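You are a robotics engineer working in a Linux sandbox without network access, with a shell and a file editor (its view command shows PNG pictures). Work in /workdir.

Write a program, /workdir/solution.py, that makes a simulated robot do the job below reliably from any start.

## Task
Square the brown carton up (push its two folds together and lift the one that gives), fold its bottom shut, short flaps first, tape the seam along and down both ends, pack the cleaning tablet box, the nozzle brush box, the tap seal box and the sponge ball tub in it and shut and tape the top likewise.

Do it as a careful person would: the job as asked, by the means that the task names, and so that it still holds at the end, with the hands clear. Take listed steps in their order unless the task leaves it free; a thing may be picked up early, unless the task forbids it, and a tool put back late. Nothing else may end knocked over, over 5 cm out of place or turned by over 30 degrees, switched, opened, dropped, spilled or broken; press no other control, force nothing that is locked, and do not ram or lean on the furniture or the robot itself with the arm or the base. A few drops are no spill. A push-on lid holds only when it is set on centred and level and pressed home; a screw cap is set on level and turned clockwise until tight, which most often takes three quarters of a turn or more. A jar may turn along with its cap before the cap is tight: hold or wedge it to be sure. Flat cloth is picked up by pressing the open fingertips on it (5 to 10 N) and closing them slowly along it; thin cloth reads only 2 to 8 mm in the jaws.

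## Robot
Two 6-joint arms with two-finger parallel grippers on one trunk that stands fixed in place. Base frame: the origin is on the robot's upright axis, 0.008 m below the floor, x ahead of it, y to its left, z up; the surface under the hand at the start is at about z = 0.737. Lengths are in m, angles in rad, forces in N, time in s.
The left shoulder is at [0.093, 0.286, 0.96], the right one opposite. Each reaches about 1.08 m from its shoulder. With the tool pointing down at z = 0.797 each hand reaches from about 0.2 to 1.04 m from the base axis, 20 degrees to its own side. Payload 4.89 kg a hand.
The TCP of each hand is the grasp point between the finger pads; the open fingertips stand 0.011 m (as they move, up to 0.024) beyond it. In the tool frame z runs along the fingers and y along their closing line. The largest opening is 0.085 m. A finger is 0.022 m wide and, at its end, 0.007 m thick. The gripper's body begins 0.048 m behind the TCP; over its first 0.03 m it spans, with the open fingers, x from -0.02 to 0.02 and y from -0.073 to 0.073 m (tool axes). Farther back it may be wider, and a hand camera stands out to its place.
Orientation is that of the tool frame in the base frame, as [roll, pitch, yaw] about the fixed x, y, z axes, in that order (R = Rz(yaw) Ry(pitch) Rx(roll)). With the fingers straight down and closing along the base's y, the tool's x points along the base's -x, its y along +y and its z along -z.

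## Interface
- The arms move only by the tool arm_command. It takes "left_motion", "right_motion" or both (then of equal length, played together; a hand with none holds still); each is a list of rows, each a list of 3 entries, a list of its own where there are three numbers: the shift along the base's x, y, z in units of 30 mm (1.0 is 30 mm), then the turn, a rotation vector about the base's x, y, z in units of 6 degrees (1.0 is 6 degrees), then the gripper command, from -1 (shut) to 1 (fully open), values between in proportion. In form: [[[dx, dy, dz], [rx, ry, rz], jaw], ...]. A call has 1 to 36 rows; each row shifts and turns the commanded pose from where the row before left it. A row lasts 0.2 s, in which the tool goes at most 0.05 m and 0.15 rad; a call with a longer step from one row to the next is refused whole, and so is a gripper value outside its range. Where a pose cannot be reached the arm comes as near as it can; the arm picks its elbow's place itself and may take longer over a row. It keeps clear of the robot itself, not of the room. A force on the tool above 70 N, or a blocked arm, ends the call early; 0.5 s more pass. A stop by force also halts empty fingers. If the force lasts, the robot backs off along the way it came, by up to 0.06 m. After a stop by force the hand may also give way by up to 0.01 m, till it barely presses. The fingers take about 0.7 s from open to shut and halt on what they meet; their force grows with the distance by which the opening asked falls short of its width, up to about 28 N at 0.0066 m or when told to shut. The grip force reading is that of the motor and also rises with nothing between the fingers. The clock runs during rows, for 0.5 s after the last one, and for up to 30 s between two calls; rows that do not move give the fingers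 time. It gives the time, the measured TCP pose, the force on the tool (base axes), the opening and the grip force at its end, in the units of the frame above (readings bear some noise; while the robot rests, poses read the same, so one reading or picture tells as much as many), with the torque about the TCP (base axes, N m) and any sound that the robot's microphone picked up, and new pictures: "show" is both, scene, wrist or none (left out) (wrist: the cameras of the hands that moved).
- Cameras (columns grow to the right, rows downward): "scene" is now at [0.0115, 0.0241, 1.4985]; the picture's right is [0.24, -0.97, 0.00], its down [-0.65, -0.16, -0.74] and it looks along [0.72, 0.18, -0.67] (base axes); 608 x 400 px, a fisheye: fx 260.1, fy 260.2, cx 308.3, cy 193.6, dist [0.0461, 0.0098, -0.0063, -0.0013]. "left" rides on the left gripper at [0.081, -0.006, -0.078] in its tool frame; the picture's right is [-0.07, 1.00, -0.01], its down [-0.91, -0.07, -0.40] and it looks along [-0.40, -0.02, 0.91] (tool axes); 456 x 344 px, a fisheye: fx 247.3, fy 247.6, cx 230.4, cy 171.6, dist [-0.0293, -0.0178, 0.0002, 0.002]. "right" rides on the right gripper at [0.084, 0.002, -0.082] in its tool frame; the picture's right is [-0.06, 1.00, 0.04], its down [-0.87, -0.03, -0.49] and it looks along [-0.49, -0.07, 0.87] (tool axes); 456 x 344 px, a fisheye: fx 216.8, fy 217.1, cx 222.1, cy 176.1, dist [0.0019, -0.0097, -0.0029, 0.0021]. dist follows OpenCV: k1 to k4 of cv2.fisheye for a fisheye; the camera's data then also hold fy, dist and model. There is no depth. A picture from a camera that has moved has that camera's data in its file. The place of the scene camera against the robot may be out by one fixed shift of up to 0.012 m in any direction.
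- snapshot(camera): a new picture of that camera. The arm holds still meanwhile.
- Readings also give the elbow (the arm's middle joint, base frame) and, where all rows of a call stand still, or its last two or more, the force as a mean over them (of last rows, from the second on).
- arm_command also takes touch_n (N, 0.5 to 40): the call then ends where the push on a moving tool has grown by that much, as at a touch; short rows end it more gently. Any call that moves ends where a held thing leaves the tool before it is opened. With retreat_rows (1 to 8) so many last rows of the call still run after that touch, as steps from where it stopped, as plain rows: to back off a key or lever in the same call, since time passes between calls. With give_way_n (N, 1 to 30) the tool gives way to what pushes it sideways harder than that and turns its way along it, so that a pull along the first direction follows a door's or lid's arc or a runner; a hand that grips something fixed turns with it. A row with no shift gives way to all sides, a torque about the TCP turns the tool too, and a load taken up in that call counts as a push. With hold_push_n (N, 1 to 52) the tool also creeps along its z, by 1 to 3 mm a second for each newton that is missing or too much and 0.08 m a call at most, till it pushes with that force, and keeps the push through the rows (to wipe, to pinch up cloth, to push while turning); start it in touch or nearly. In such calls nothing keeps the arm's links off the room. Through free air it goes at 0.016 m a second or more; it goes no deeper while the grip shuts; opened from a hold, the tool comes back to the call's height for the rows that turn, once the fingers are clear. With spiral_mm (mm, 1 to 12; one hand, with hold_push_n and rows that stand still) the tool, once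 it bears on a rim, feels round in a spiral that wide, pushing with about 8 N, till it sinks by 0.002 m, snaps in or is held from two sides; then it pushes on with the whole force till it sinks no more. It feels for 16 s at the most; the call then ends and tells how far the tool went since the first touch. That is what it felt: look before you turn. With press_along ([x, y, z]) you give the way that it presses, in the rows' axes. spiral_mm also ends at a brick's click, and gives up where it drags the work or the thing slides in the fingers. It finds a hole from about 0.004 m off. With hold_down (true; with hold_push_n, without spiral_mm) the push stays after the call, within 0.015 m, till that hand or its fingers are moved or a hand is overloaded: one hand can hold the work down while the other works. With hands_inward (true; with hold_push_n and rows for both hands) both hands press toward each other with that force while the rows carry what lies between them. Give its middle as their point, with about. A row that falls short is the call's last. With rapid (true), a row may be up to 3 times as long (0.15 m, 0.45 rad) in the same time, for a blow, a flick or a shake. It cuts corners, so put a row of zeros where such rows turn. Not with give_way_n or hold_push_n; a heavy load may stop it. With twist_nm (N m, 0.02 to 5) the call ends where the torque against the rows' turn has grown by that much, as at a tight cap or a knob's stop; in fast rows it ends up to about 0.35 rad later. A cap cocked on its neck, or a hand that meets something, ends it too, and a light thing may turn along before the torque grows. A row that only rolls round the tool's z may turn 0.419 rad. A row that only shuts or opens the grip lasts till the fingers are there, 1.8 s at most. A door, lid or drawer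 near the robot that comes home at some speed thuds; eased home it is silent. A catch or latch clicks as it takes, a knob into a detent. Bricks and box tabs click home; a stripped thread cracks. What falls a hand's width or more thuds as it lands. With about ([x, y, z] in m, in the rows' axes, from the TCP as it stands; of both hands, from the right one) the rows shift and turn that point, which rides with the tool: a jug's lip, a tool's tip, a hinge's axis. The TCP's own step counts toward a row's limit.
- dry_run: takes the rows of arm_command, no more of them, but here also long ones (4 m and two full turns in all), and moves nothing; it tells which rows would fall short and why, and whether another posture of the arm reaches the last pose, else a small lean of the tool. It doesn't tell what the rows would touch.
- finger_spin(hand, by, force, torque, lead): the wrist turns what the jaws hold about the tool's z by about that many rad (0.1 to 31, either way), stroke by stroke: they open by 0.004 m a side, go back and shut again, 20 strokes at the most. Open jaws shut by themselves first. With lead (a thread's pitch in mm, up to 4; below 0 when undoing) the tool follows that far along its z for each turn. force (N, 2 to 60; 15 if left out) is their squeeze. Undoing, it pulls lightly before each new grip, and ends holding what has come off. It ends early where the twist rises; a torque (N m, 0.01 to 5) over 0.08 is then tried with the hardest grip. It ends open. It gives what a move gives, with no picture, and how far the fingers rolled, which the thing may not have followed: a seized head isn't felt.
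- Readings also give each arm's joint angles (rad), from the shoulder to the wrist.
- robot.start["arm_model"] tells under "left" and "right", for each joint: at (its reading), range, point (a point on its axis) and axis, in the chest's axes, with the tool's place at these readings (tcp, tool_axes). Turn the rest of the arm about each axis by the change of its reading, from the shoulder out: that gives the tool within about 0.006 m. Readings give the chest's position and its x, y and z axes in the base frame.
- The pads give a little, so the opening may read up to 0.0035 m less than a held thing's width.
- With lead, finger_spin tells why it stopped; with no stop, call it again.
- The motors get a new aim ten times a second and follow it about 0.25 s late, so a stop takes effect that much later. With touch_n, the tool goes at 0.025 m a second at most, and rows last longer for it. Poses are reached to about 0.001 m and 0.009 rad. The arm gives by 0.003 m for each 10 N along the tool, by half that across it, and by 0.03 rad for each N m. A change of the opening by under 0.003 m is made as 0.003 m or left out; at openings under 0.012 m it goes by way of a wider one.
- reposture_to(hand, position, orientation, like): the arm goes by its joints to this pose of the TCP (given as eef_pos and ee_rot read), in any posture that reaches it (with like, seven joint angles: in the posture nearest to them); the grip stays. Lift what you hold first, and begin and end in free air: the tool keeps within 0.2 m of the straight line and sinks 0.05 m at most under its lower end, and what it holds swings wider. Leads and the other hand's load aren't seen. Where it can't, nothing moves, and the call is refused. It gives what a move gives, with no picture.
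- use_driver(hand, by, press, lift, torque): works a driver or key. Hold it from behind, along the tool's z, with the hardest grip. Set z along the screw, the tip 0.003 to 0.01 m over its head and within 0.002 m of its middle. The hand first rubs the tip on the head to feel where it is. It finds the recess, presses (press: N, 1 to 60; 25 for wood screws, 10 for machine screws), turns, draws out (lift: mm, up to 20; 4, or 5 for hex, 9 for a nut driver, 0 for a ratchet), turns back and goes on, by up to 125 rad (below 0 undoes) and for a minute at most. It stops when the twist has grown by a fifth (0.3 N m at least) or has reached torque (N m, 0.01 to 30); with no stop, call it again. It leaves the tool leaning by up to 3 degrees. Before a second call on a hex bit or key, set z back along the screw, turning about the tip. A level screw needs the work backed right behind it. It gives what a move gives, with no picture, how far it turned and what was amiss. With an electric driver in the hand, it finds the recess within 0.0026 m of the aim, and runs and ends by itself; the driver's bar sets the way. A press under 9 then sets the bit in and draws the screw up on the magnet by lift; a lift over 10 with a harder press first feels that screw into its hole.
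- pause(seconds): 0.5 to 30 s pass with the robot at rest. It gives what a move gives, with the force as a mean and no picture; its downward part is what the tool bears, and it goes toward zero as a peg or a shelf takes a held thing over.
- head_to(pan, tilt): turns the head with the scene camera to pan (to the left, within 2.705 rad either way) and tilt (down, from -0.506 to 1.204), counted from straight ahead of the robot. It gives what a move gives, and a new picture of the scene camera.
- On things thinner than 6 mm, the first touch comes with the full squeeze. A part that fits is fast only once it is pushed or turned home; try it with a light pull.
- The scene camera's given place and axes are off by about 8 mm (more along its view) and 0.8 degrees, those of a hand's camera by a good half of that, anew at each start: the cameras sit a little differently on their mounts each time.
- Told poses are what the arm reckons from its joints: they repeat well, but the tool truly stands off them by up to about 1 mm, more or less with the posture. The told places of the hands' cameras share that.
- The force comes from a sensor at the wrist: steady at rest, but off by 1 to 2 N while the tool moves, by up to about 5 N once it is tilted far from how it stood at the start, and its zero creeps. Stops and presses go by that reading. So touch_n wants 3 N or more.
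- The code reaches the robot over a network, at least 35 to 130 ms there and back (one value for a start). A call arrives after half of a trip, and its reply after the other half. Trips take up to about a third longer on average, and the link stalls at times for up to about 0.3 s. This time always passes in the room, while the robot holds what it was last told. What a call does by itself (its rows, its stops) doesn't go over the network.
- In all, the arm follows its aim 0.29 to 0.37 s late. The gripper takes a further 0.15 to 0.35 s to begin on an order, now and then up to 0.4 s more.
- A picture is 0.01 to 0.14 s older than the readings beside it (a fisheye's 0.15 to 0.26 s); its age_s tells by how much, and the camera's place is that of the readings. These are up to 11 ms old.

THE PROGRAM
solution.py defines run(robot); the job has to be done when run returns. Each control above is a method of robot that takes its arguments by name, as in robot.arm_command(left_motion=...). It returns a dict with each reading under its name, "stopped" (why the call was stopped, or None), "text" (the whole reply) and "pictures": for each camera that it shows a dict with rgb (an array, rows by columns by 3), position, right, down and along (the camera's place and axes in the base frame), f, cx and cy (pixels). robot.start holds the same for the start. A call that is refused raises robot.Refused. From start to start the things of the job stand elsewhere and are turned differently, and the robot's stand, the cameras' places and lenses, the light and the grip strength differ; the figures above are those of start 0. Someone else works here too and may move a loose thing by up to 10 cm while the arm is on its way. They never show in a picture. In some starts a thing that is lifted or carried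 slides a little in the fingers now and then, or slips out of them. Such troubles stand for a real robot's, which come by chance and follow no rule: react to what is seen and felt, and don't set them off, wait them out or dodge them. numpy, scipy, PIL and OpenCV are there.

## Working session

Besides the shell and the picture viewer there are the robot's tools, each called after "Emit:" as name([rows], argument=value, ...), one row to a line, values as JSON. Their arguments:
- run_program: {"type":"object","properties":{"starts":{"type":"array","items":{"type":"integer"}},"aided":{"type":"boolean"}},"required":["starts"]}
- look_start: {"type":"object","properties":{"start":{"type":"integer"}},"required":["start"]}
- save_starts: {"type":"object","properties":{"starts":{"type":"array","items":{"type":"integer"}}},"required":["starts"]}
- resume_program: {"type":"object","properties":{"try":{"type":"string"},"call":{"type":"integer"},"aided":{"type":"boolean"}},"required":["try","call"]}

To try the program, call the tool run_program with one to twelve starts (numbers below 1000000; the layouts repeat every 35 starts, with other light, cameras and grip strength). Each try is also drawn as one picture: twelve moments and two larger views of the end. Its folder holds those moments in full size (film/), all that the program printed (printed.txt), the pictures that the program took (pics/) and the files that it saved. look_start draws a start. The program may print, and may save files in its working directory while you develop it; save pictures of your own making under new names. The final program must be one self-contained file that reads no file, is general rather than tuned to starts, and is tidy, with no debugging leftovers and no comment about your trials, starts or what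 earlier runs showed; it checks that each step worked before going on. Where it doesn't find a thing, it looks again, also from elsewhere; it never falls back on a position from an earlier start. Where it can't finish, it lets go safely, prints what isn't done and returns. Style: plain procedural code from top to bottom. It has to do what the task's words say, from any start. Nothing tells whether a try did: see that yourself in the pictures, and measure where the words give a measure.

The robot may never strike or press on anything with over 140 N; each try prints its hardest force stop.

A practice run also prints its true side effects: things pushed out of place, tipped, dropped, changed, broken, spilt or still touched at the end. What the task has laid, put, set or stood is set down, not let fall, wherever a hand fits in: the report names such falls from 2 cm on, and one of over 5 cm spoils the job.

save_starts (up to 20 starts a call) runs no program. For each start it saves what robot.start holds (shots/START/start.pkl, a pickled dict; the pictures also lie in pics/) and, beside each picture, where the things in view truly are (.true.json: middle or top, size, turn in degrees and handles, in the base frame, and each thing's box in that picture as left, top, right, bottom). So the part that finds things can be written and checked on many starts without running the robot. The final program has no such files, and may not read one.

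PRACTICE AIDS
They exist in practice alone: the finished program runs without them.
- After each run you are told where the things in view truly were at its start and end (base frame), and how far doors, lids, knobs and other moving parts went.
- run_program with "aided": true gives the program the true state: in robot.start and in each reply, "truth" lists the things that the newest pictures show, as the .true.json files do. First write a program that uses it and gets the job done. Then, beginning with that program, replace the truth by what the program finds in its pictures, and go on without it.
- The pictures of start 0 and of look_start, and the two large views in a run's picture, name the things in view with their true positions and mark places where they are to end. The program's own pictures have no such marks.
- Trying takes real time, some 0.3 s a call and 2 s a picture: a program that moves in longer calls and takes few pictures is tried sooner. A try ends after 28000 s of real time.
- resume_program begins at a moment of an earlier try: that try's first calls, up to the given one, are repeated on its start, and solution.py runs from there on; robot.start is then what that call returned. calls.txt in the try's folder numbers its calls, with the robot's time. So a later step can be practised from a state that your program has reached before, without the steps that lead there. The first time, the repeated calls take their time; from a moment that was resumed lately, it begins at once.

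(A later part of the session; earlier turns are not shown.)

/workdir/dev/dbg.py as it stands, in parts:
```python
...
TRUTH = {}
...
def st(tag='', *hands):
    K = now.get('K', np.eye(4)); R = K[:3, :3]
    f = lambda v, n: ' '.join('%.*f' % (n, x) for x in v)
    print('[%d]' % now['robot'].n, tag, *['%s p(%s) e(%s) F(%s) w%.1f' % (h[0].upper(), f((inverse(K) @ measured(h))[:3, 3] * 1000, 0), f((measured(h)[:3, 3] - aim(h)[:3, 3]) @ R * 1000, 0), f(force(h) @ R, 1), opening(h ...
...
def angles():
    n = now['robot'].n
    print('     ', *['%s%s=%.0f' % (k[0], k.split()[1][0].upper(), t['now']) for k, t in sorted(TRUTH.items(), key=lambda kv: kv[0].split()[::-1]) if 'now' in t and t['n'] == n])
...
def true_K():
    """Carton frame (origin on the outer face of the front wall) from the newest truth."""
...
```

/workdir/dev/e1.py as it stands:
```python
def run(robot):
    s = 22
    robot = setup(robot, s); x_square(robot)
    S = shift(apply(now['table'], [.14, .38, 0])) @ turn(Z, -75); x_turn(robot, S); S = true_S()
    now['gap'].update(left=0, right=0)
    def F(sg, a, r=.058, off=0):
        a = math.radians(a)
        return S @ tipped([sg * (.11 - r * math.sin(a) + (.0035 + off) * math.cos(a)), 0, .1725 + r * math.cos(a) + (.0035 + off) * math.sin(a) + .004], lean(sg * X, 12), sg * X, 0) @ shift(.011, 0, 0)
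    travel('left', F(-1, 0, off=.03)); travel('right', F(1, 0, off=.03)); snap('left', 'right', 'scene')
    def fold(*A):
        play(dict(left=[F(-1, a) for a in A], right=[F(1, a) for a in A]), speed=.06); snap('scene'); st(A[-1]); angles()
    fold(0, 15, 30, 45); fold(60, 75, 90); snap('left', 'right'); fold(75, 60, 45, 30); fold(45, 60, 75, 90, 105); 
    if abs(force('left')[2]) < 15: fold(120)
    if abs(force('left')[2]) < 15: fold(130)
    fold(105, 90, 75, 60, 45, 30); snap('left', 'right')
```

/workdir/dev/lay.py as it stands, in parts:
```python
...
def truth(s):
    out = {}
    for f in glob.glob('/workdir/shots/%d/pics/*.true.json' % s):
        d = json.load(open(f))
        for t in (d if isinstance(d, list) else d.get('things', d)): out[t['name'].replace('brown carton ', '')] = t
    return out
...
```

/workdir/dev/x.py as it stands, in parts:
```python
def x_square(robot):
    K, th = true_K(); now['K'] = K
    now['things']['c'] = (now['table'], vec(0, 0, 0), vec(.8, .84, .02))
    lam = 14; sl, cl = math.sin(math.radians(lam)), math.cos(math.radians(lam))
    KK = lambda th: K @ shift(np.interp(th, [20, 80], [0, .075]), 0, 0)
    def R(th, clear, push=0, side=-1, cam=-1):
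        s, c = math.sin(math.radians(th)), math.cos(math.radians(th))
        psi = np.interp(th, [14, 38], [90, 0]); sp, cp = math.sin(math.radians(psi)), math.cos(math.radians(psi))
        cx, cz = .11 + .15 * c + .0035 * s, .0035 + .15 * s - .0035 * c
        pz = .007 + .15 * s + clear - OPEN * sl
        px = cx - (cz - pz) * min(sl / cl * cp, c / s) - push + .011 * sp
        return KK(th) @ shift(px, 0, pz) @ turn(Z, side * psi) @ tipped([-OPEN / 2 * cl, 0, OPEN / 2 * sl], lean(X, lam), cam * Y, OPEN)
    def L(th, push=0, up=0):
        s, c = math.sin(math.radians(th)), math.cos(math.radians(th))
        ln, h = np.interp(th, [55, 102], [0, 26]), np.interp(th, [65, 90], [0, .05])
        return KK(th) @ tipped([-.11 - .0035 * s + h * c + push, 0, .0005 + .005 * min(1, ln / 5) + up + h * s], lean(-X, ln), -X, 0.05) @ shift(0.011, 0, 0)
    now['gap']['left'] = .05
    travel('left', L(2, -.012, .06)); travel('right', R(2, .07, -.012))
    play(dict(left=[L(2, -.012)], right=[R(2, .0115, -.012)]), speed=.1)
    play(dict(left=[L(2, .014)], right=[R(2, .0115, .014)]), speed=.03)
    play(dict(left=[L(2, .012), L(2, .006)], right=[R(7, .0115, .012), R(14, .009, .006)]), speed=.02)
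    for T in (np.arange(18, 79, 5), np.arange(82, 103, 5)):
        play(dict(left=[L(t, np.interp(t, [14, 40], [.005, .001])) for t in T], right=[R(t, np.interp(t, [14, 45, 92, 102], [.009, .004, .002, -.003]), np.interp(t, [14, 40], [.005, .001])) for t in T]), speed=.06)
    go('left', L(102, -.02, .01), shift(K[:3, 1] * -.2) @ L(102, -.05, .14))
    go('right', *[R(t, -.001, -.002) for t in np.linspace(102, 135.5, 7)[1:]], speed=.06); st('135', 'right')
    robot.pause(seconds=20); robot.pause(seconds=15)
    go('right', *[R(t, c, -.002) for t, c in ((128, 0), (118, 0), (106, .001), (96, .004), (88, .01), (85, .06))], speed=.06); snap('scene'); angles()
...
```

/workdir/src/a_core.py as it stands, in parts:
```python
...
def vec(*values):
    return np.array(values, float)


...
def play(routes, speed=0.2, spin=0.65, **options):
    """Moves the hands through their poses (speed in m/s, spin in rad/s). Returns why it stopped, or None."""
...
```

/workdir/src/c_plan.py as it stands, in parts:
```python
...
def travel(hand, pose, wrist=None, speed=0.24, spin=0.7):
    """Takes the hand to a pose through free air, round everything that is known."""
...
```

```bash
cd /workdir && cat src/b_vision.py && cat dev/t1.py dev/off.py dev/mk.sh dev/last.sh dev/pics.py dev/cam.py dev/lay.py
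```

```text
# ---------------------------------------------------------------- cameras

def lens_gain(picture, angle):
    k, square = picture["dist"], angle * angle
    return 1 + square * (k[0] + square * (k[1] + square * (k[2] + square * k[3])))


def project(picture, points):
    """Pixel positions of points given in the base frame."""
    offset = np.asarray(points, float) - picture["position"]
    x, y = offset @ picture["right"], offset @ picture["down"]
    radius = np.hypot(x, y) + 1e-12
    angle = np.arctan2(radius, offset @ picture["along"])
    scale = np.where(angle < 1.3, angle * lens_gain(picture, angle), 9) / radius
    return np.stack([picture["cx"] + picture["f"] * scale * x, picture["cy"] + picture["fy"] * scale * y], -1)


def rays(picture, pixels):
    pixels = np.asarray(pixels, float)
    x = (pixels[..., :1] - picture["cx"]) / picture["f"]
    y = (pixels[..., 1:] - picture["cy"]) / picture["fy"]
    angle = radius = np.hypot(x, y) + 1e-12
    for _ in range(8):
        angle = radius / lens_gain(picture, np.minimum(angle, 1.4))
    return np.sin(angle) / radius * (x * picture["right"] + y * picture["down"]) + np.cos(angle) * picture["along"]


def on_level(picture, pixels, height):
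    """Where the rays through these pixels meet a level plane."""
    directions = rays(picture, pixels)
    return picture["position"] + directions * (height - picture["position"][2]) / directions[..., 2:]


def sample(image, pixels):
    pixels = pixels.astype(np.float32)
    return cv2.remap(image, pixels[..., 0], pixels[..., 1], cv2.INTER_LINEAR)


def colour_slopes(picture, blur):
    lab = cv2.cvtColor(picture["rgb"], cv2.COLOR_RGB2LAB) * np.float32([1, 2, 2])
    lab = cv2.GaussianBlur(lab, (0, 0), blur) * (blur / 8)
    return cv2.Sobel(lab, -1, 1, 0), cv2.Sobel(lab, -1, 0, 1)


def edge_points(edges, spacing):
    """Points along straight edges, and the direction of the edge at each."""
    points, directions = [], []
    for a, b in np.asarray(edges, float):
        count = max(2, round(np.linalg.norm(b - a) / spacing))
        points += [a + (b - a) * (k + 0.5) / count for k in range(count)]
        directions += [unit(b - a)] * count
    return np.array(points), np.array(directions)


def edge_strength(picture, slopes, points, directions):
    """How clearly (0 to 1) the picture shows an edge of that direction at each point of a 2D array of points."""
    pixels = project(picture, points)
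    tangent = project(picture, points + 0.003 * directions) - pixels
    tangent /= np.linalg.norm(tangent, axis=-1, keepdims=True) + 1e-9
    gx, gy = (sample(slope, pixels) for slope in slopes)
    across = np.linalg.norm(gx * tangent[..., 1:] - gy * tangent[..., :1], axis=-1)
    along = np.linalg.norm(gx * tangent[..., :1] + gy * tangent[..., 1:], axis=-1)
    return np.maximum(across - 2 * along, 0) / (across + 5)


# ---------------------------------------------------------------- the room
# Table frame: the origin is the near right corner of its top, x runs to the back and y to the left.

TABLE_DEPTH, TABLE_WIDTH, TABLE_HEIGHT = 0.80, 0.84, 0.731
PARTITION_LOW, PARTITION_HIGH = vec(0.28, -0.14, -0.7), vec(1.2, -0.025, 0.64)


def room_edges():
    (x0, y0, _), (x1, y1, top) = PARTITION_LOW, PARTITION_HIGH
    return [((0, 0, 0), (0, TABLE_WIDTH, 0)), ((0, 0, 0), (0.45, 0, 0)),
            ((0, TABLE_WIDTH, 0), (TABLE_DEPTH, TABLE_WIDTH, 0)), ((TABLE_DEPTH, 0, 0), (TABLE_DEPTH, TABLE_WIDTH, 0)),
            ((x0, y0, 0), (x0, y0, top)), ((x0, y1, 0), (x0, y1, top)), ((x0, y0, top), (x0, y1, top)),
            ((x0, y0, top), (0.6, y0, top)), ((x0, y1, top), (0.6, y1, top))]


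def find_table(picture, height):
    """Fits the edges of the table and of the partition beside it. Returns the table frame and how well it fits."""
    points, directions = edge_points(room_edges(), 0.02)
    corners = np.array([(x, y, height) for x in np.arange(0.05, 0.65, 0.025) for y in np.arange(-0.6, 0.25, 0.025)])
    slopes, guesses = colour_slopes(picture, 3.0), []
    for yaw in np.arange(-80, 30, 2.5):
        spun = turn(Z, yaw)
        scores = edge_strength(picture, slopes, apply(spun, points[::2]) + corners[:, None],
                               apply(spun, directions[::2])).mean(1)
        guesses.append((scores.max(), vec(*corners[scores.argmax(), :2], yaw / 60)))
    slopes = colour_slopes(picture, 1.2)

    def pose_of(v):
        return shift(v[0], v[1], height) @ turn(Z, 60 * v[2])

    def misfit(v):
        pose = pose_of(v)
        return -edge_strength(picture, slopes, apply(pose, points)[None], directions @ pose[:3, :3].T).mean()

    fits = [minimize(misfit, v, method="Nelder-Mead", options={"initial_simplex": np.vstack([v, v + 0.012 * np.eye(3)]), "xatol": 3e-4})
            for _, v in sorted(guesses, key=lambda guess: -guess[0])[:6]]
    best = min(fits, key=lambda fit: fit.fun)
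    return pose_of(best.x), -best.fun
exec(open('/workdir/dev/off.py').read())
import itertools
def G(B, sg, out, ph=45, tau=25):
    tau, ph = math.radians(tau), math.radians(ph)
    z = -(sg * X * math.sin(tau) + vec(0, -math.sin(ph), math.cos(ph)) * math.cos(tau))
    return B @ tipped([sg * (.1135 + out), 0, 0], z, sg * X, OPEN) @ shift(.011, 0, 0)
def gun(S, x, z, al, cam, tilt=0):
    a = math.radians(al); g = frame(vec(x, 0, z), -Y, X * math.cos(a) - Z * math.sin(a)) @ shift(-.1415, .0505, 0)
    return S @ g @ shift(-.06, -.017, .003) @ turn(Y, -tilt) @ frame(vec(0, 0, 0), -Z, cam * X)
def tape(S, top, cam, tilt): return [gun(S, *p, cam, tilt) for p in [(.15, top - .06, 85), (.125, top + .012, 80), (0, top + .012, 55), (-.125, top + .012, 40), (-.14, top - .06, 40), (-.14, top - .06, 65)]]
for s in range(35):
    T = now['table'] = table_of(s); best = []
    for x, y, yaw in itertools.product((.1, .14, .18), (.36, .42), (-135, -120, -105, -90, -75, -60, -45)):
        S = shift(apply(T, [x, y, 0])) @ turn(Z, yaw); E = S @ shift(0, 0, .1265) @ turn(X, -90)
        m1 = margin(dict(left=[G(E, -1, .03, 55)], right=[G(E, 1, .03, 55)]), detail=True)
        m2 = max((min(margin(dict(right=tape(S, top, cam, tilt)), dict(right=.02), dict(right=w), detail=True) for top in (.18, .108)), cam, w, tilt) for cam in (1, -1) for w in (1,) for tilt in (0, 30))
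        best.append((min(m1[0], m2[0][0]), x, y, yaw, m1, m2))
    best.sort(reverse=True); print(s, round(heading(T[:3, 0])), best[0][1:], sum(b[0] > .02 for b in best))
import glob
for f in sorted(glob.glob('/workdir/src/[a-y]_*.py')) + ['/workdir/dev/dbg.py']: exec(compile(open(f).read(), f, 'exec'))
#!/bin/bash
# usage: mk.sh exp.py  -> solution.py from core + debug + experiment
cd /workdir; cat src/[a-y]_*.py dev/dbg.py "$@" > solution.py; python3 -m py_compile solution.py
#!/bin/bash
# usage: last.sh pattern cols scale  -> montage of the newest run's pictures
cd /workdir; d=$(ls -dt runs/* | head -1); python3 dev/pics.py dev/v.png ${2:-3} ${3:-1} $(ls $d/pics/*${1}*.png | grep -v /000_)
import sys,glob
from PIL import Image, ImageDraw
# usage: pics.py out cols scale files...
out,cols,sc=sys.argv[1],int(sys.argv[2]),float(sys.argv[3]); fs=sys.argv[4:]
ims=[Image.open(f).convert('RGB') for f in fs]
w=int(max(i.width for i in ims)*sc); h=int(max(i.height for i in ims)*sc)
M=Image.new('RGB',(cols*w,((len(ims)+cols-1)//cols)*h))
for k,(i,f) in enumerate(zip(ims,fs)):
    i=i.resize((int(i.width*sc),int(i.height*sc)),Image.LANCZOS); ImageDraw.Draw(i).text((4,4),f.replace('runs/',''),fill='yellow')
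    M.paste(i,((k%cols)*w,(k//cols)*h))
M.save(out)
import numpy as np, cv2, json, pickle
from PIL import Image
A=np.array
def load(png):
    c=json.load(open(png[:-4]+'.json')); c={k:(A(v) if isinstance(v,list) else v) for k,v in c.items()}
    c['rgb']=A(Image.open(png).convert('RGB')); return c
def project(c,P):
    d=np.asarray(P,float)-c['position']; x,y,z=d@c['right'],d@c['down'],d@c['along']
    r=np.hypot(x,y)+1e-12; t=np.arctan2(r,z); k=c['dist']
    td=t*(1+k[0]*t**2+k[1]*t**4+k[2]*t**6+k[3]*t**8); td=np.where(t>1.35,9,td)
    return np.stack([c['cx']+c['f']*td*x/r,c['cy']+c['fy']*td*y/r],-1)
def ray(c,uv):
    uv=np.asarray(uv,float); x=(uv[...,0]-c['cx'])/c['f']; y=(uv[...,1]-c['cy'])/c['fy']
    td=np.hypot(x,y)+1e-12; t=td.copy(); k=c['dist']
    for _ in range(10): t=td/(1+k[0]*t**2+k[1]*t**4+k[2]*t**6+k[3]*t**8)
    s=np.sin(t)/td
    return (x*s)[...,None]*c['right']+(y*s)[...,None]*c['down']+np.cos(t)[...,None]*c['along']
def hit(c,uv,z):
    d=ray(c,uv); return c['position']+d*((z-c['position'][2])/d[...,2])[...,None]
def plane(c,o,ex,ey,w,h,res):
    u,v=np.meshgrid(np.arange(w)*res,np.arange(h)*res)
    P=A(o)+u[...,None]*A(ex)+v[...,None]*A(ey); m=project(c,P).astype(np.float32)
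    return cv2.remap(c['rgb'],m[...,0],m[...,1],cv2.INTER_CUBIC)
def truth(s):
    T={}
    for c in ['scene','left','right']:
        for t in json.load(open(f'/workdir/shots/{s}/pics/000_{c}.true.json'))['things']: T[t['name']]=t
    return T
def tri(obs):
    M=np.zeros((3,3)); b=np.zeros(3)
    for c,uv in obs:
        d=ray(c,uv); Q=np.eye(3)-np.outer(d,d); M+=Q; b+=Q@c['position']
    return np.linalg.solve(M,b)
import json, glob, numpy as np, cv2, math
T = json.load(open('/workdir/dev/tables.json'))
def truth(s):
    out = {}
    for f in glob.glob('/workdir/shots/%d/pics/*.true.json' % s):
        d = json.load(open(f))
        for t in (d if isinstance(d, list) else d.get('things', d)): out[t['name'].replace('brown carton ', '')] = t
    return out
if __name__ == '__main__':
    tiles = []
    for s in range(35):
        t = T[str(s)]; c, n = math.cos(t[3]), math.sin(t[3]); Rm = np.array([[c, -n], [n, c]])
        S = 170; im = np.full((235, 228, 3), 255, np.uint8)
        tp = lambda p: np.int32(np.round(np.stack([(0.87 - p[..., 1]) * S, (0.72 - p[..., 0]) * S], -1)))
        b2t = lambda p: (np.array(p)[..., :2] - t[:2]) @ Rm
        cv2.polylines(im, [tp(np.array([[0, 0], [.8, 0], [.8, .84], [0, .84]]))], True, (0, 0, 0))
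        cv2.fillPoly(im, [tp(np.array([[.28, -.14], [1.2, -.14], [1.2, -.025], [.28, -.025]]))], (120, 120, 120))
        def rect(c0, yaw, x0, x1, y0, y1, col):
            a = math.radians(yaw); R = np.array([[math.cos(a), -math.sin(a)], [math.sin(a), math.cos(a)]])
            cv2.fillPoly(im, [tp(b2t(np.array([[x0, y0], [x1, y0], [x1, y1], [x0, y1]]) @ R.T + c0[:2]))], col)
        for k, v in truth(s).items():
            if k == 'inside':
                rect(v['top'], v['yaw'], -.11, .26, .0445 - .125, .0445 + .125, (90, 140, 190)); rect(v['top'], v['yaw'], .24, .26, .0445 - .125, .0445 - .1, (0, 0, 0))
            elif 'gun' in k:
                rect(v['centre'], v['yaw'], -.153, 0, -.028, -.006, (0, 0, 220)); rect(v['centre'], v['yaw'], -.018, .153, -.062, .062, (0, 130, 255))
            elif 'size' in v:
                a, b = v['size'][0] / 2, v['size'][1] / 2
                rect(v['centre'], v['yaw'], -a, a, -b, b, {'c': (200, 80, 0), 'n': (0, 160, 0), 't': (0, 0, 200), 's': (0, 200, 200)}.get(k[0], (200, 200, 200)))
        for y in (.42, -.42): cv2.circle(im, tuple(tp(b2t([.06, y])).tolist()), 6, (200, 0, 200), -1)
        cv2.putText(im, str(s), (3, 228), 0, .6, (0, 0, 0)); im[0] = 0; im[:, 0] = 0
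        tiles.append(im)
    cv2.imwrite('/workdir/dev/v.png', np.vstack([np.hstack(tiles[i:i + 7]) for i in range(0, 35, 7)]))
```

```bash
cd /workdir && python3 dev/lay.py && cp dev/v.png dev/layouts.png && python3 dev/pics.py dev/v.png 2 1.3 shots/22/pics/000_scene.png shots/0/pics/000_scene.png && python3 - <<'E'
import sys; sys.path.insert(0,'dev')
from lay import truth
for k,v in truth(22).items(): print(k, {a:b for a,b in v.items() if a not in('name','box')})
E
```

```text
brown carton {'centre': [0.558, -0.098, 0.73], 'size': [0.22, 0.101, 0.004], 'yaw': -117.0, 'tilt': 0, 'foot_top_z': [0.728, 0.732]}
cleaning tablet box {'centre': [0.842, 0.036, 0.745], 'size': [0.098, 0.053, 0.033], 'yaw': 64.0, 'tilt': 0, 'foot_top_z': [0.728, 0.761]}
inside {'top': [0.518, -0.078, 0.807], 'size': [0.208, 0.138], 'yaw': -117.0}
nozzle brush box {'centre': [0.618, 0.096, 0.742], 'size': [0.127, 0.037, 0.027], 'yaw': 154.0, 'tilt': 0, 'foot_top_z': [0.728, 0.755]}
tap seal box {'centre': [0.765, 0.122, 0.742], 'size': [0.066, 0.049, 0.027], 'yaw': 70.0, 'tilt': 0, 'foot_top_z': [0.728, 0.755]}
sponge ball tub {'centre': [0.654, 0.258, 0.745], 'size': [0.051, 0.051, 0.034], 'yaw': -111.0, 'tilt': 0, 'foot_top_z': [0.728, 0.762]}
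back top flap {'centre': [0.569, -0.272, 0.739], 'handles': [[0.596, -0.285, 0.739]], 'moves': 'turns', 'axis': [0.45, 0.89, 0.0], 'pivot': [0.535, -0.255, 0.739], 'now': 0.0, 'shut_open': [90.0, 0.0]}
front top flap {'centre': [0.637, -0.138, 0.73], 'handles': [[0.664, -0.152, 0.73]], 'moves': 'turns', 'axis': [-0.45, -0.89, 0.0], 'pivot': [0.603, -0.121, 0.73], 'now': 0.0, 'shut_open': [90.0, 0.0]}
left top flap {'centre': [0.65, -0.105, 0.737], 'handles': [[0.676, -0.119, 0.737]], 'moves': 'turns', 'axis': [0.45, 0.89, -0.03], 'pivot': [0.616, -0.088, 0.737], 'now': 0.0, 'shut_open': [90.0, 0.0]}
back wall {'centre': [0.49, -0.232, 0.739], 'moves': 'turns', 'axis': [-0.89, 0.45, 0.0], 'pivot': [0.441, -0.33, 0.737], 'now': 178.0, 'shut_open': [90.0, 0.0]}
left wall {'centre': [0.574, -0.067, 0.737], 'moves': 'turns', 'axis': [-0.89, 0.45, 0.0], 'pivot': [0.54, -0.134, 0.737], 'now': 2.0, 'shut_open': [90.0, 0.0]}
back bottom flap {'centre': [0.411, -0.192, 0.739], 'handles': [[0.368, -0.21, 0.739]], 'moves': 'turns', 'axis': [-0.45, -0.89, 0.0], 'pivot': [0.445, -0.209, 0.739], 'now': 0.0, 'shut_open': [90.0, 0.0]}
front bottom flap {'centre': [0.479, -0.058, 0.73], 'handles': [[0.468, -0.013, 0.73]], 'moves': 'turns', 'axis': [0.45, 0.89, 0.0], 'pivot': [0.513, -0.075, 0.73], 'now': 0.0, 'shut_open': [90.0, 0.0]}
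left bottom flap {'centre': [0.498, -0.028, 0.737], 'handles': [[0.461, -0.036, 0.737]], 'moves': 'turns', 'axis': [-0.45, -0.89, 0.03], 'pivot': [0.532, -0.046, 0.737], 'now': 0.0, 'shut_open': [90.0, 0.0]}
carton leaflet {'centre': [0.908, -0.309, 0.861], 'size': [0.42, 0.193, 0.265], 'yaw': -123.0, 'tilt': 0, 'foot_top_z': [0.728, 0.994]}
red tape gun {'centre': [0.48, -0.425, 0.757], 'size': [0.307, 0.125, 0.058], 'yaw': -30.0, 'tilt': 0, 'foot_top_z': [0.728, 0.786], 'handles': [[0.39, -0.393, 0.757]]}
```

View /workdir/dev/v.png

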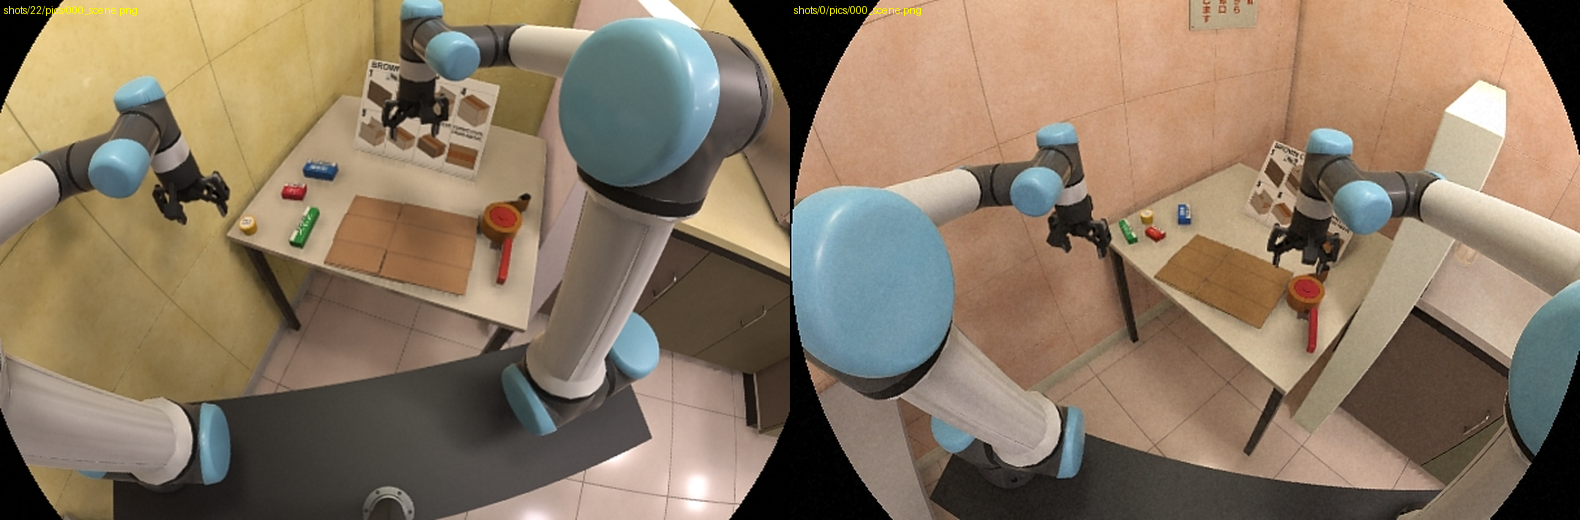

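View /workdir/dev/layouts.png

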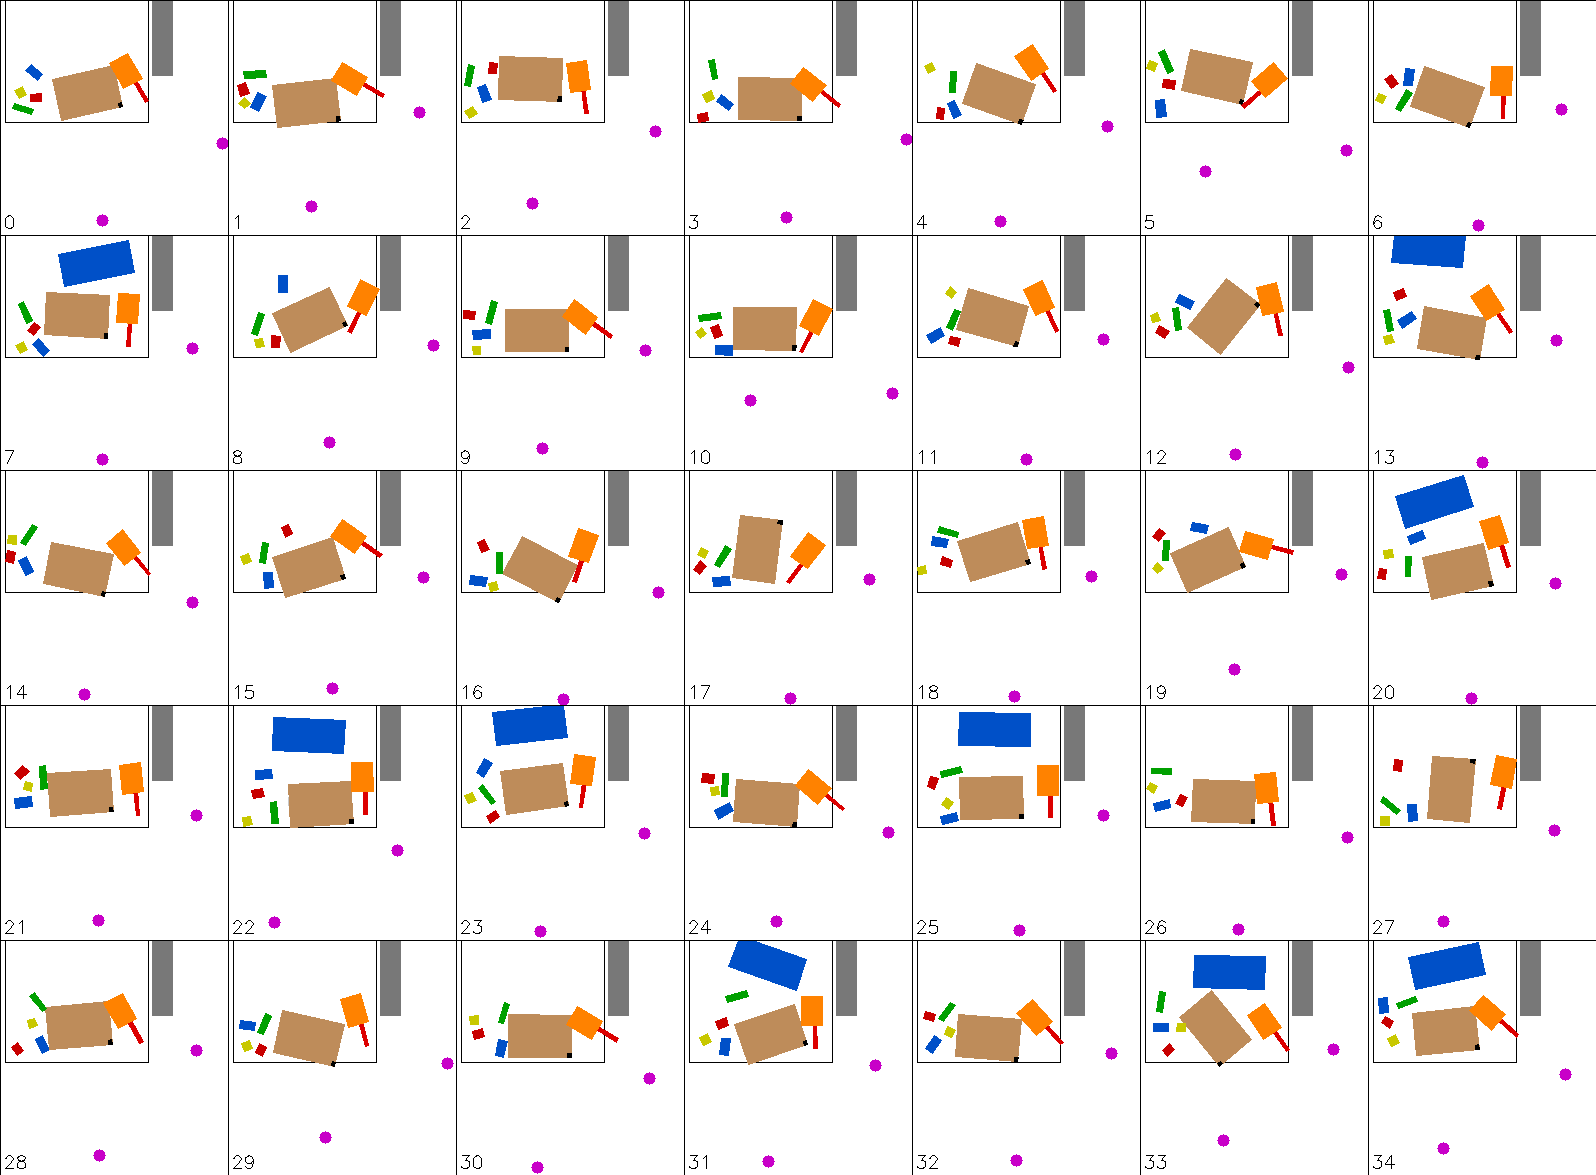

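```bash
cd /workdir && python3 - <<'E'
s=open('dev/x.py').read()
old=s[s.index("    play(dict(left=[L(2, -.012)]"):s.index("    for T in (np.arange(18")]
new='''    play(dict(left=[L(2, -.012)], right=[R(2, .0135, -.012)]), speed=.1)
    play(dict(left=[L(2, .003), L(2, .003), L(2, .014)], right=[R(2, .0135, .003), R(4.3, .0135, .003), R(4.3, .0135, .014)]), speed=.03); st('push'); angles()
    play(dict(left=[L(2, .013), L(2, .006)], right=[R(7, .0125, .013), R(14, .009, .006)]), speed=.015); st('lift'); angles()
    if true_K()[1] < 8: raise RuntimeError('shut')
'''
s=s.replace(old,new).replace("np.interp(th, [55, 102], [0, 26])","np.interp(th, [55, 102], [3, 26])").replace(".0005 + .005 * min(1, ln / 5)",".0005 + .022 * math.sin(math.radians(min(ln, 13)))").replace("robot.pause(seconds=20); robot.pause(seconds=15)","robot.pause(seconds=12)")
open('dev/x.py','w').write(s)
E
dev/mk.sh dev/x.py dev/e1.py
```

```text
(no output)
```

Emit:
run_program(starts=[22], aided=true)

```text
start 22: the program crashed; ended at 18 s after 5 calls; force stops 0; side effects: the hand isn't clear of parcel; picture: runs/027_start22/film.png
truly, at the start (base frame, m): brown carton middle [0.558, -0.098, 0.73], turned -117.0 degrees; cleaning tablet box middle [0.842, 0.036, 0.745], turned 64.0 degrees; brown carton inside top [0.518, -0.078, 0.807], turned -117.0 degrees; nozzle brush box middle [0.618, 0.096, 0.742], turned 154.0 degrees; tap seal box middle [0.765, 0.122, 0.742], turned 70.0 degrees; sponge ball tub middle [0.654, 0.258, 0.745], turned -111.0 degrees; brown carton back top flap middle [0.569, -0.272, 0.739], turned to 0.0 degrees (shut 90.0, open 0.0); brown carton front top flap middle [0.637, -0.138, 0.73], turned to 0.0 degrees (shut 90.0, open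 0.0); brown carton left top flap middle [0.65, -0.105, 0.737], turned to 0.0 degrees (shut 90.0, open 0.0); brown carton back wall middle [0.49, -0.232, 0.739], turned to 178.0 degrees (shut 90.0, open 0.0); brown carton left wall middle [0.574, -0.067, 0.737], turned to 2.0 degrees (shut 90.0, open 0.0); brown carton back bottom flap middle [0.411, -0.192, 0.739], turned to 0.0 degrees (shut 90.0, open 0.0); brown carton front bottom flap middle [0.479, -0.058, 0.73], turned to 0.0 degrees (shut 90.0, open 0.0); brown carton left bottom flap middle [0.498, -0.028, 0.737], turned to 0.0 degrees (shut 90.0, open 0.0); carton leaflet middle [0.908, -0.309, 0.861], turned -123.0 degrees; red tape gun middle [0.48, -0.425, 0.757], turned -30.0 degrees
truly, at the end (base frame, m): brown carton middle [0.551, -0.112, 0.73], turned -117.0 degrees; cleaning tablet box middle [0.842, 0.036, 0.745], turned 64.0 degrees; brown carton inside top [0.512, -0.092, 0.807], turned -117.0 degrees; nozzle brush box middle [0.618, 0.096, 0.742], turned 154.0 degrees; tap seal box middle [0.765, 0.122, 0.742], turned 70.0 degrees; sponge ball tub middle [0.654, 0.258, 0.745], turned -111.0 degrees; brown carton left wall middle [0.567, -0.08, 0.737], turned to 2.0 degrees (shut 90.0, open 0.0); brown carton back wall middle [0.484, -0.246, 0.739], turned to 178.0 degrees (shut 90.0, open 0.0); brown carton back top flap middle [0.563, -0.286, 0.739], turned to 0.4 degrees (shut 90.0, open 0.0); brown carton left bottom flap middle [0.491, -0.042, 0.737], turned to 0.0 degrees (shut 90.0, open 0.0); brown carton left top flap middle [0.643, -0.119, 0.737], turned to 0.0 degrees (shut 90.0, open 0.0); red tape gun middle [0.46, -0.472, 0.757], turned -35.0 degrees; brown carton front bottom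 flap middle [0.472, -0.072, 0.73], turned to 0.0 degrees (shut 90.0, open 0.0); brown carton front top flap middle [0.631, -0.152, 0.73], turned to 0.0 degrees (shut 90.0, open 0.0); brown carton back bottom flap middle [0.405, -0.206, 0.739], turned to 0.0 degrees (shut 90.0, open 0.0); carton leaflet middle [0.908, -0.309, 0.861], turned -123.0 degrees
truly, parts that move: brown carton back top flap turns from 90 (shut) to 0 (open) degrees: 0 at the start, 0 to 0.4 on the way, 0.4 at the end; brown carton front top flap turns from 90 (shut) to 0 (open) degrees: 0 at the start, 0 to 0 on the way, 0 at the end; brown carton left top flap turns from 90 (shut) to 0 (open) degrees: 0 at the start, 0 to 0 on the way, 0 at the end; brown carton back wall turns from 90 (shut) to 0 (open) degrees: 178 at the start, 178 to 178 on the way, 178 at the end; brown carton left wall turns from 90 (shut) to 0 (open) degrees: 2 at the start, 2 to 2 on the way, 2 at the end; brown carton back bottom flap turns from 90 (shut) to 0 (open) degrees: 0 at the start, 0 to 0 on the way, 0 at the end; brown carton front bottom flap turns from 90 (shut) to 0 (open) degrees: 0 at the start, 0 to 0 on the way, 0 at the end; brown carton left bottom flap turns from 90 (shut) to 0 (open) degrees: 0 at the start, 0 to 0 on the way, 0 at the end
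[4] push L p(-108 0 22) e(1 0 0) F(-0.8 0.2 0.6) w50.4 R p(257 38 31) e(0 -1 -1) F(1.1 -0.9 1.8) w85.1
      bB=0 fB=0 lB=0 bT=0 fT=0 lT=0 bW=178 lW=2
[5] lift L p(-116 0 22) e(0 0 0) F(1.4 0.3 -0.7) w50.4 R p(261 39 52) e(-0 0 -1) F(-0.4 -0.1 -0.6) w85.1
      bB=0 fB=0 lB=0 bT=0 fT=0 lT=0 bW=178 lW=2
Traceback (most recent call last):
  File "solution.py", line 616, in run
    robot = setup(robot, s); x_square(robot)
                             ~~~~~~~~^^^^^^^
  File "solution.py", line 585, in x_square
    if true_K()[1] < 8: raise RuntimeError('shut')
                        ^^^^^^^^^^^^^^^^^^^^^^^^^^
RuntimeError: shut
```

View /workdir/runs/027_start22/film.png

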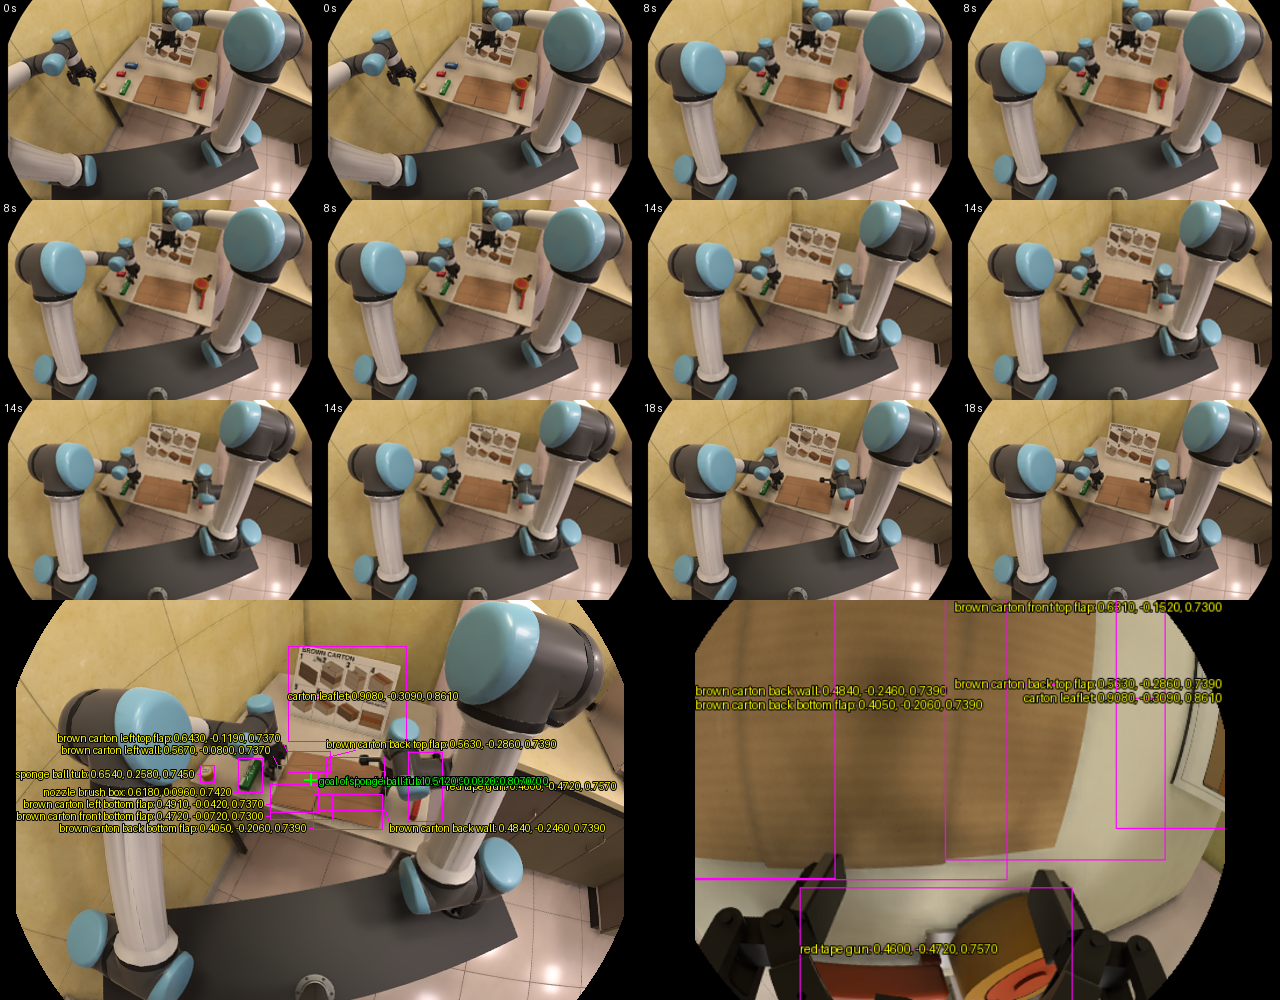

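```bash
cd /workdir && python3 - <<'E'
s=open('dev/x.py').read()
old=s[s.index("    play(dict(left=[L(2, -.012)]"):s.index("    for T in (np.arange(18")]
new='''    play(dict(left=[L(2, -.008)], right=[R(2, .0115, -.008)]), speed=.1); st('down'); print(TRUTH['red tape gun']['centre'])
    play(dict(left=[L(2, .004)], right=[R(2, .0115, .004)]), speed=.03); st('push'); angles()
    play(dict(left=[L(2, .004)], right=[R(4.3, .0115, .004)]), speed=.03); st('push'); angles()
    play(dict(left=[L(2, .014)], right=[R(4.3, .0115, .014)]), speed=.03); st('push'); angles()
    play(dict(left=[L(2, .013), L(2, .006)], right=[R(7, .0115, .013), R(14, .009, .006)]), speed=.015); st('lift'); angles()
    if true_K()[1] < 8: raise RuntimeError('shut')
'''
s=s.replace(old,new).replace("vec(.8, .84, .02))","vec(.8, .84, .06))").replace("L(2, -.012, .06)); travel('right', R(2, .07, -.012))","L(2, -.008, .09)); travel('right', R(2, .1, -.008))").replace("side=-1, cam=-1","side=SIDE, cam=-1")
open('dev/x.py','w').write('SIDE = -1\n'+s)
E
dev/mk.sh dev/x.py dev/e1.py
```

```text
(no output)
```

Emit:
run_program(starts=[22], aided=true)

```text
start 22: the program crashed; ended at 21 s after 7 calls; force stops 0; side effects: the hand isn't clear of parcel; picture: runs/028_start22/film.png
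truly, at the start (base frame, m): brown carton middle [0.558, -0.098, 0.73], turned -117.0 degrees; cleaning tablet box middle [0.842, 0.036, 0.745], turned 64.0 degrees; brown carton inside top [0.518, -0.078, 0.807], turned -117.0 degrees; nozzle brush box middle [0.618, 0.096, 0.742], turned 154.0 degrees; tap seal box middle [0.765, 0.122, 0.742], turned 70.0 degrees; sponge ball tub middle [0.654, 0.258, 0.745], turned -111.0 degrees; brown carton back top flap middle [0.569, -0.272, 0.739], turned to 0.0 degrees (shut 90.0, open 0.0); brown carton front top flap middle [0.637, -0.138, 0.73], turned to 0.0 degrees (shut 90.0, open 0.0); brown carton left top flap middle [0.65, -0.105, 0.737], turned to 0.0 degrees (shut 90.0, open 0.0); brown carton back wall middle [0.49, -0.232, 0.739], turned to 178.0 degrees (shut 90.0, open 0.0); brown carton left wall middle [0.574, -0.067, 0.737], turned to 2.0 degrees (shut 90.0, open 0.0); brown carton back bottom flap middle [0.411, -0.192, 0.739], turned to 0.0 degrees (shut 90.0, open 0.0); brown carton front bottom flap middle [0.479, -0.058, 0.73], turned to 0.0 degrees (shut 90.0, open 0.0); brown carton left bottom flap middle [0.498, -0.028, 0.737], turned to 0.0 degrees (shut 90.0, open 0.0); carton leaflet middle [0.908, -0.309, 0.861], turned -123.0 degrees; red tape gun middle [0.48, -0.425, 0.757], turned -30.0 degrees
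truly, at the end (base frame, m): brown carton middle [0.551, -0.112, 0.73], turned -117.0 degrees; cleaning tablet box middle [0.842, 0.036, 0.745], turned 64.0 degrees; brown carton inside top [0.511, -0.092, 0.807], turned -117.0 degrees; nozzle brush box middle [0.618, 0.096, 0.742], turned 154.0 degrees; tap seal box middle [0.765, 0.122, 0.742], turned 70.0 degrees; sponge ball tub middle [0.654, 0.258, 0.745], turned -111.0 degrees; brown carton left wall middle [0.567, -0.081, 0.737], turned to 2.0 degrees (shut 90.0, open 0.0); brown carton back wall middle [0.483, -0.246, 0.739], turned to 178.0 degrees (shut 90.0, open 0.0); brown carton back top flap middle [0.562, -0.286, 0.739], turned to 0.4 degrees (shut 90.0, open 0.0); brown carton left bottom flap middle [0.492, -0.042, 0.737], turned to 0.0 degrees (shut 90.0, open 0.0); brown carton left top flap middle [0.643, -0.119, 0.737], turned to 0.0 degrees (shut 90.0, open 0.0); red tape gun middle [0.442, -0.495, 0.757], turned -22.0 degrees; brown carton front bottom flap middle [0.472, -0.072, 0.73], turned to 0.0 degrees (shut 90.0, open 0.0); brown carton front top flap middle [0.63, -0.153, 0.73], turned to 0.0 degrees (shut 90.0, open 0.0); brown carton back bottom flap middle [0.404, -0.205, 0.739], turned to 0.0 degrees (shut 90.0, open 0.0); carton leaflet middle [0.908, -0.309, 0.861], turned -123.0 degrees
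truly, parts that move: brown carton back top flap turns from 90 (shut) to 0 (open) degrees: 0 at the start, 0 to 0.4 on the way, 0.4 at the end; brown carton front top flap turns from 90 (shut) to 0 (open) degrees: 0 at the start, 0 to 0 on the way, 0 at the end; brown carton left top flap turns from 90 (shut) to 0 (open) degrees: 0 at the start, 0 to 0 on the way, 0 at the end; brown carton back wall turns from 90 (shut) to 0 (open) degrees: 178 at the start, 178 to 178 on the way, 178 at the end; brown carton left wall turns from 90 (shut) to 0 (open) degrees: 2 at the start, 2 to 2 on the way, 2 at the end; brown carton back bottom flap turns from 90 (shut) to 0 (open) degrees: 0 at the start, 0 to 0 on the way, 0 at the end; brown carton front bottom flap turns from 90 (shut) to 0 (open) degrees: 0 at the start, 0 to 0 on the way, 0 at the end; brown carton left bottom flap turns from 90 (shut) to 0 (open) degrees: 0 at the start, 0 to 0 on the way, 0 at the end
[3] down L p(-131 -1 23) e(-0 -1 1) F(0.4 0.2 -0.3) w50.4 R p(275 43 46) e(-4 5 22) F(-6.8 1.9 51.4) w86.8
[0.48, -0.425, 0.76]
[4] push L p(-117 -0 23) e(1 -0 1) F(0.5 -0.9 0.0) w50.4 R p(266 41 45) e(-1 2 21) F(-0.3 -4.7 52.7) w86.5
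      bB=0 fB=0 lB=0 bT=0 fT=0 lT=0 bW=178 lW=2
[5] push L p(-117 0 22) e(1 0 0) F(0.4 -0.5 -0.2) w50.4 R p(265 41 46) e(-2 2 16) F(-0.6 -3.5 39.4) w86.5
      bB=0 fB=0 lB=0 bT=0 fT=0 lT=0 bW=178 lW=2
[6] push L p(-109 1 22) e(-0 1 0) F(-3.7 1.1 2.2) w50.4 R p(257 38 30) e(0 -1 0) F(2.0 -0.9 3.6) w86.0
      bB=0 fB=0 lB=0 bT=0 fT=0 lT=0 bW=178 lW=2
[7] lift L p(-116 0 22) e(0 0 0) F(0.8 0.7 0.0) w50.4 R p(261 38 52) e(-0 -0 -0) F(-0.3 -0.3 -0.2) w85.1
      bB=0 fB=0 lB=0 bT=0 fT=0 lT=0 bW=178 lW=2
Traceback (most recent call last):
  File "solution.py", line 619, in run
    robot = setup(robot, s); x_square(robot)
                             ~~~~~~~~^^^^^^^
  File "solution.py", line 588, in x_square
    if true_K()[1] < 8: raise RuntimeError('shut')
                        ^^^^^^^^^^^^^^^^^^^^^^^^^^
RuntimeError: shut
```

```bash
cd /workdir && sed -i 's/^SIDE = -1/SIDE = 1/' dev/x.py && sed -i 's/shift(px, 0, pz)/shift(px, -.015 * sp, pz)/' dev/x.py && dev/mk.sh dev/x.py dev/e1.py
```

```text
(no output)
```

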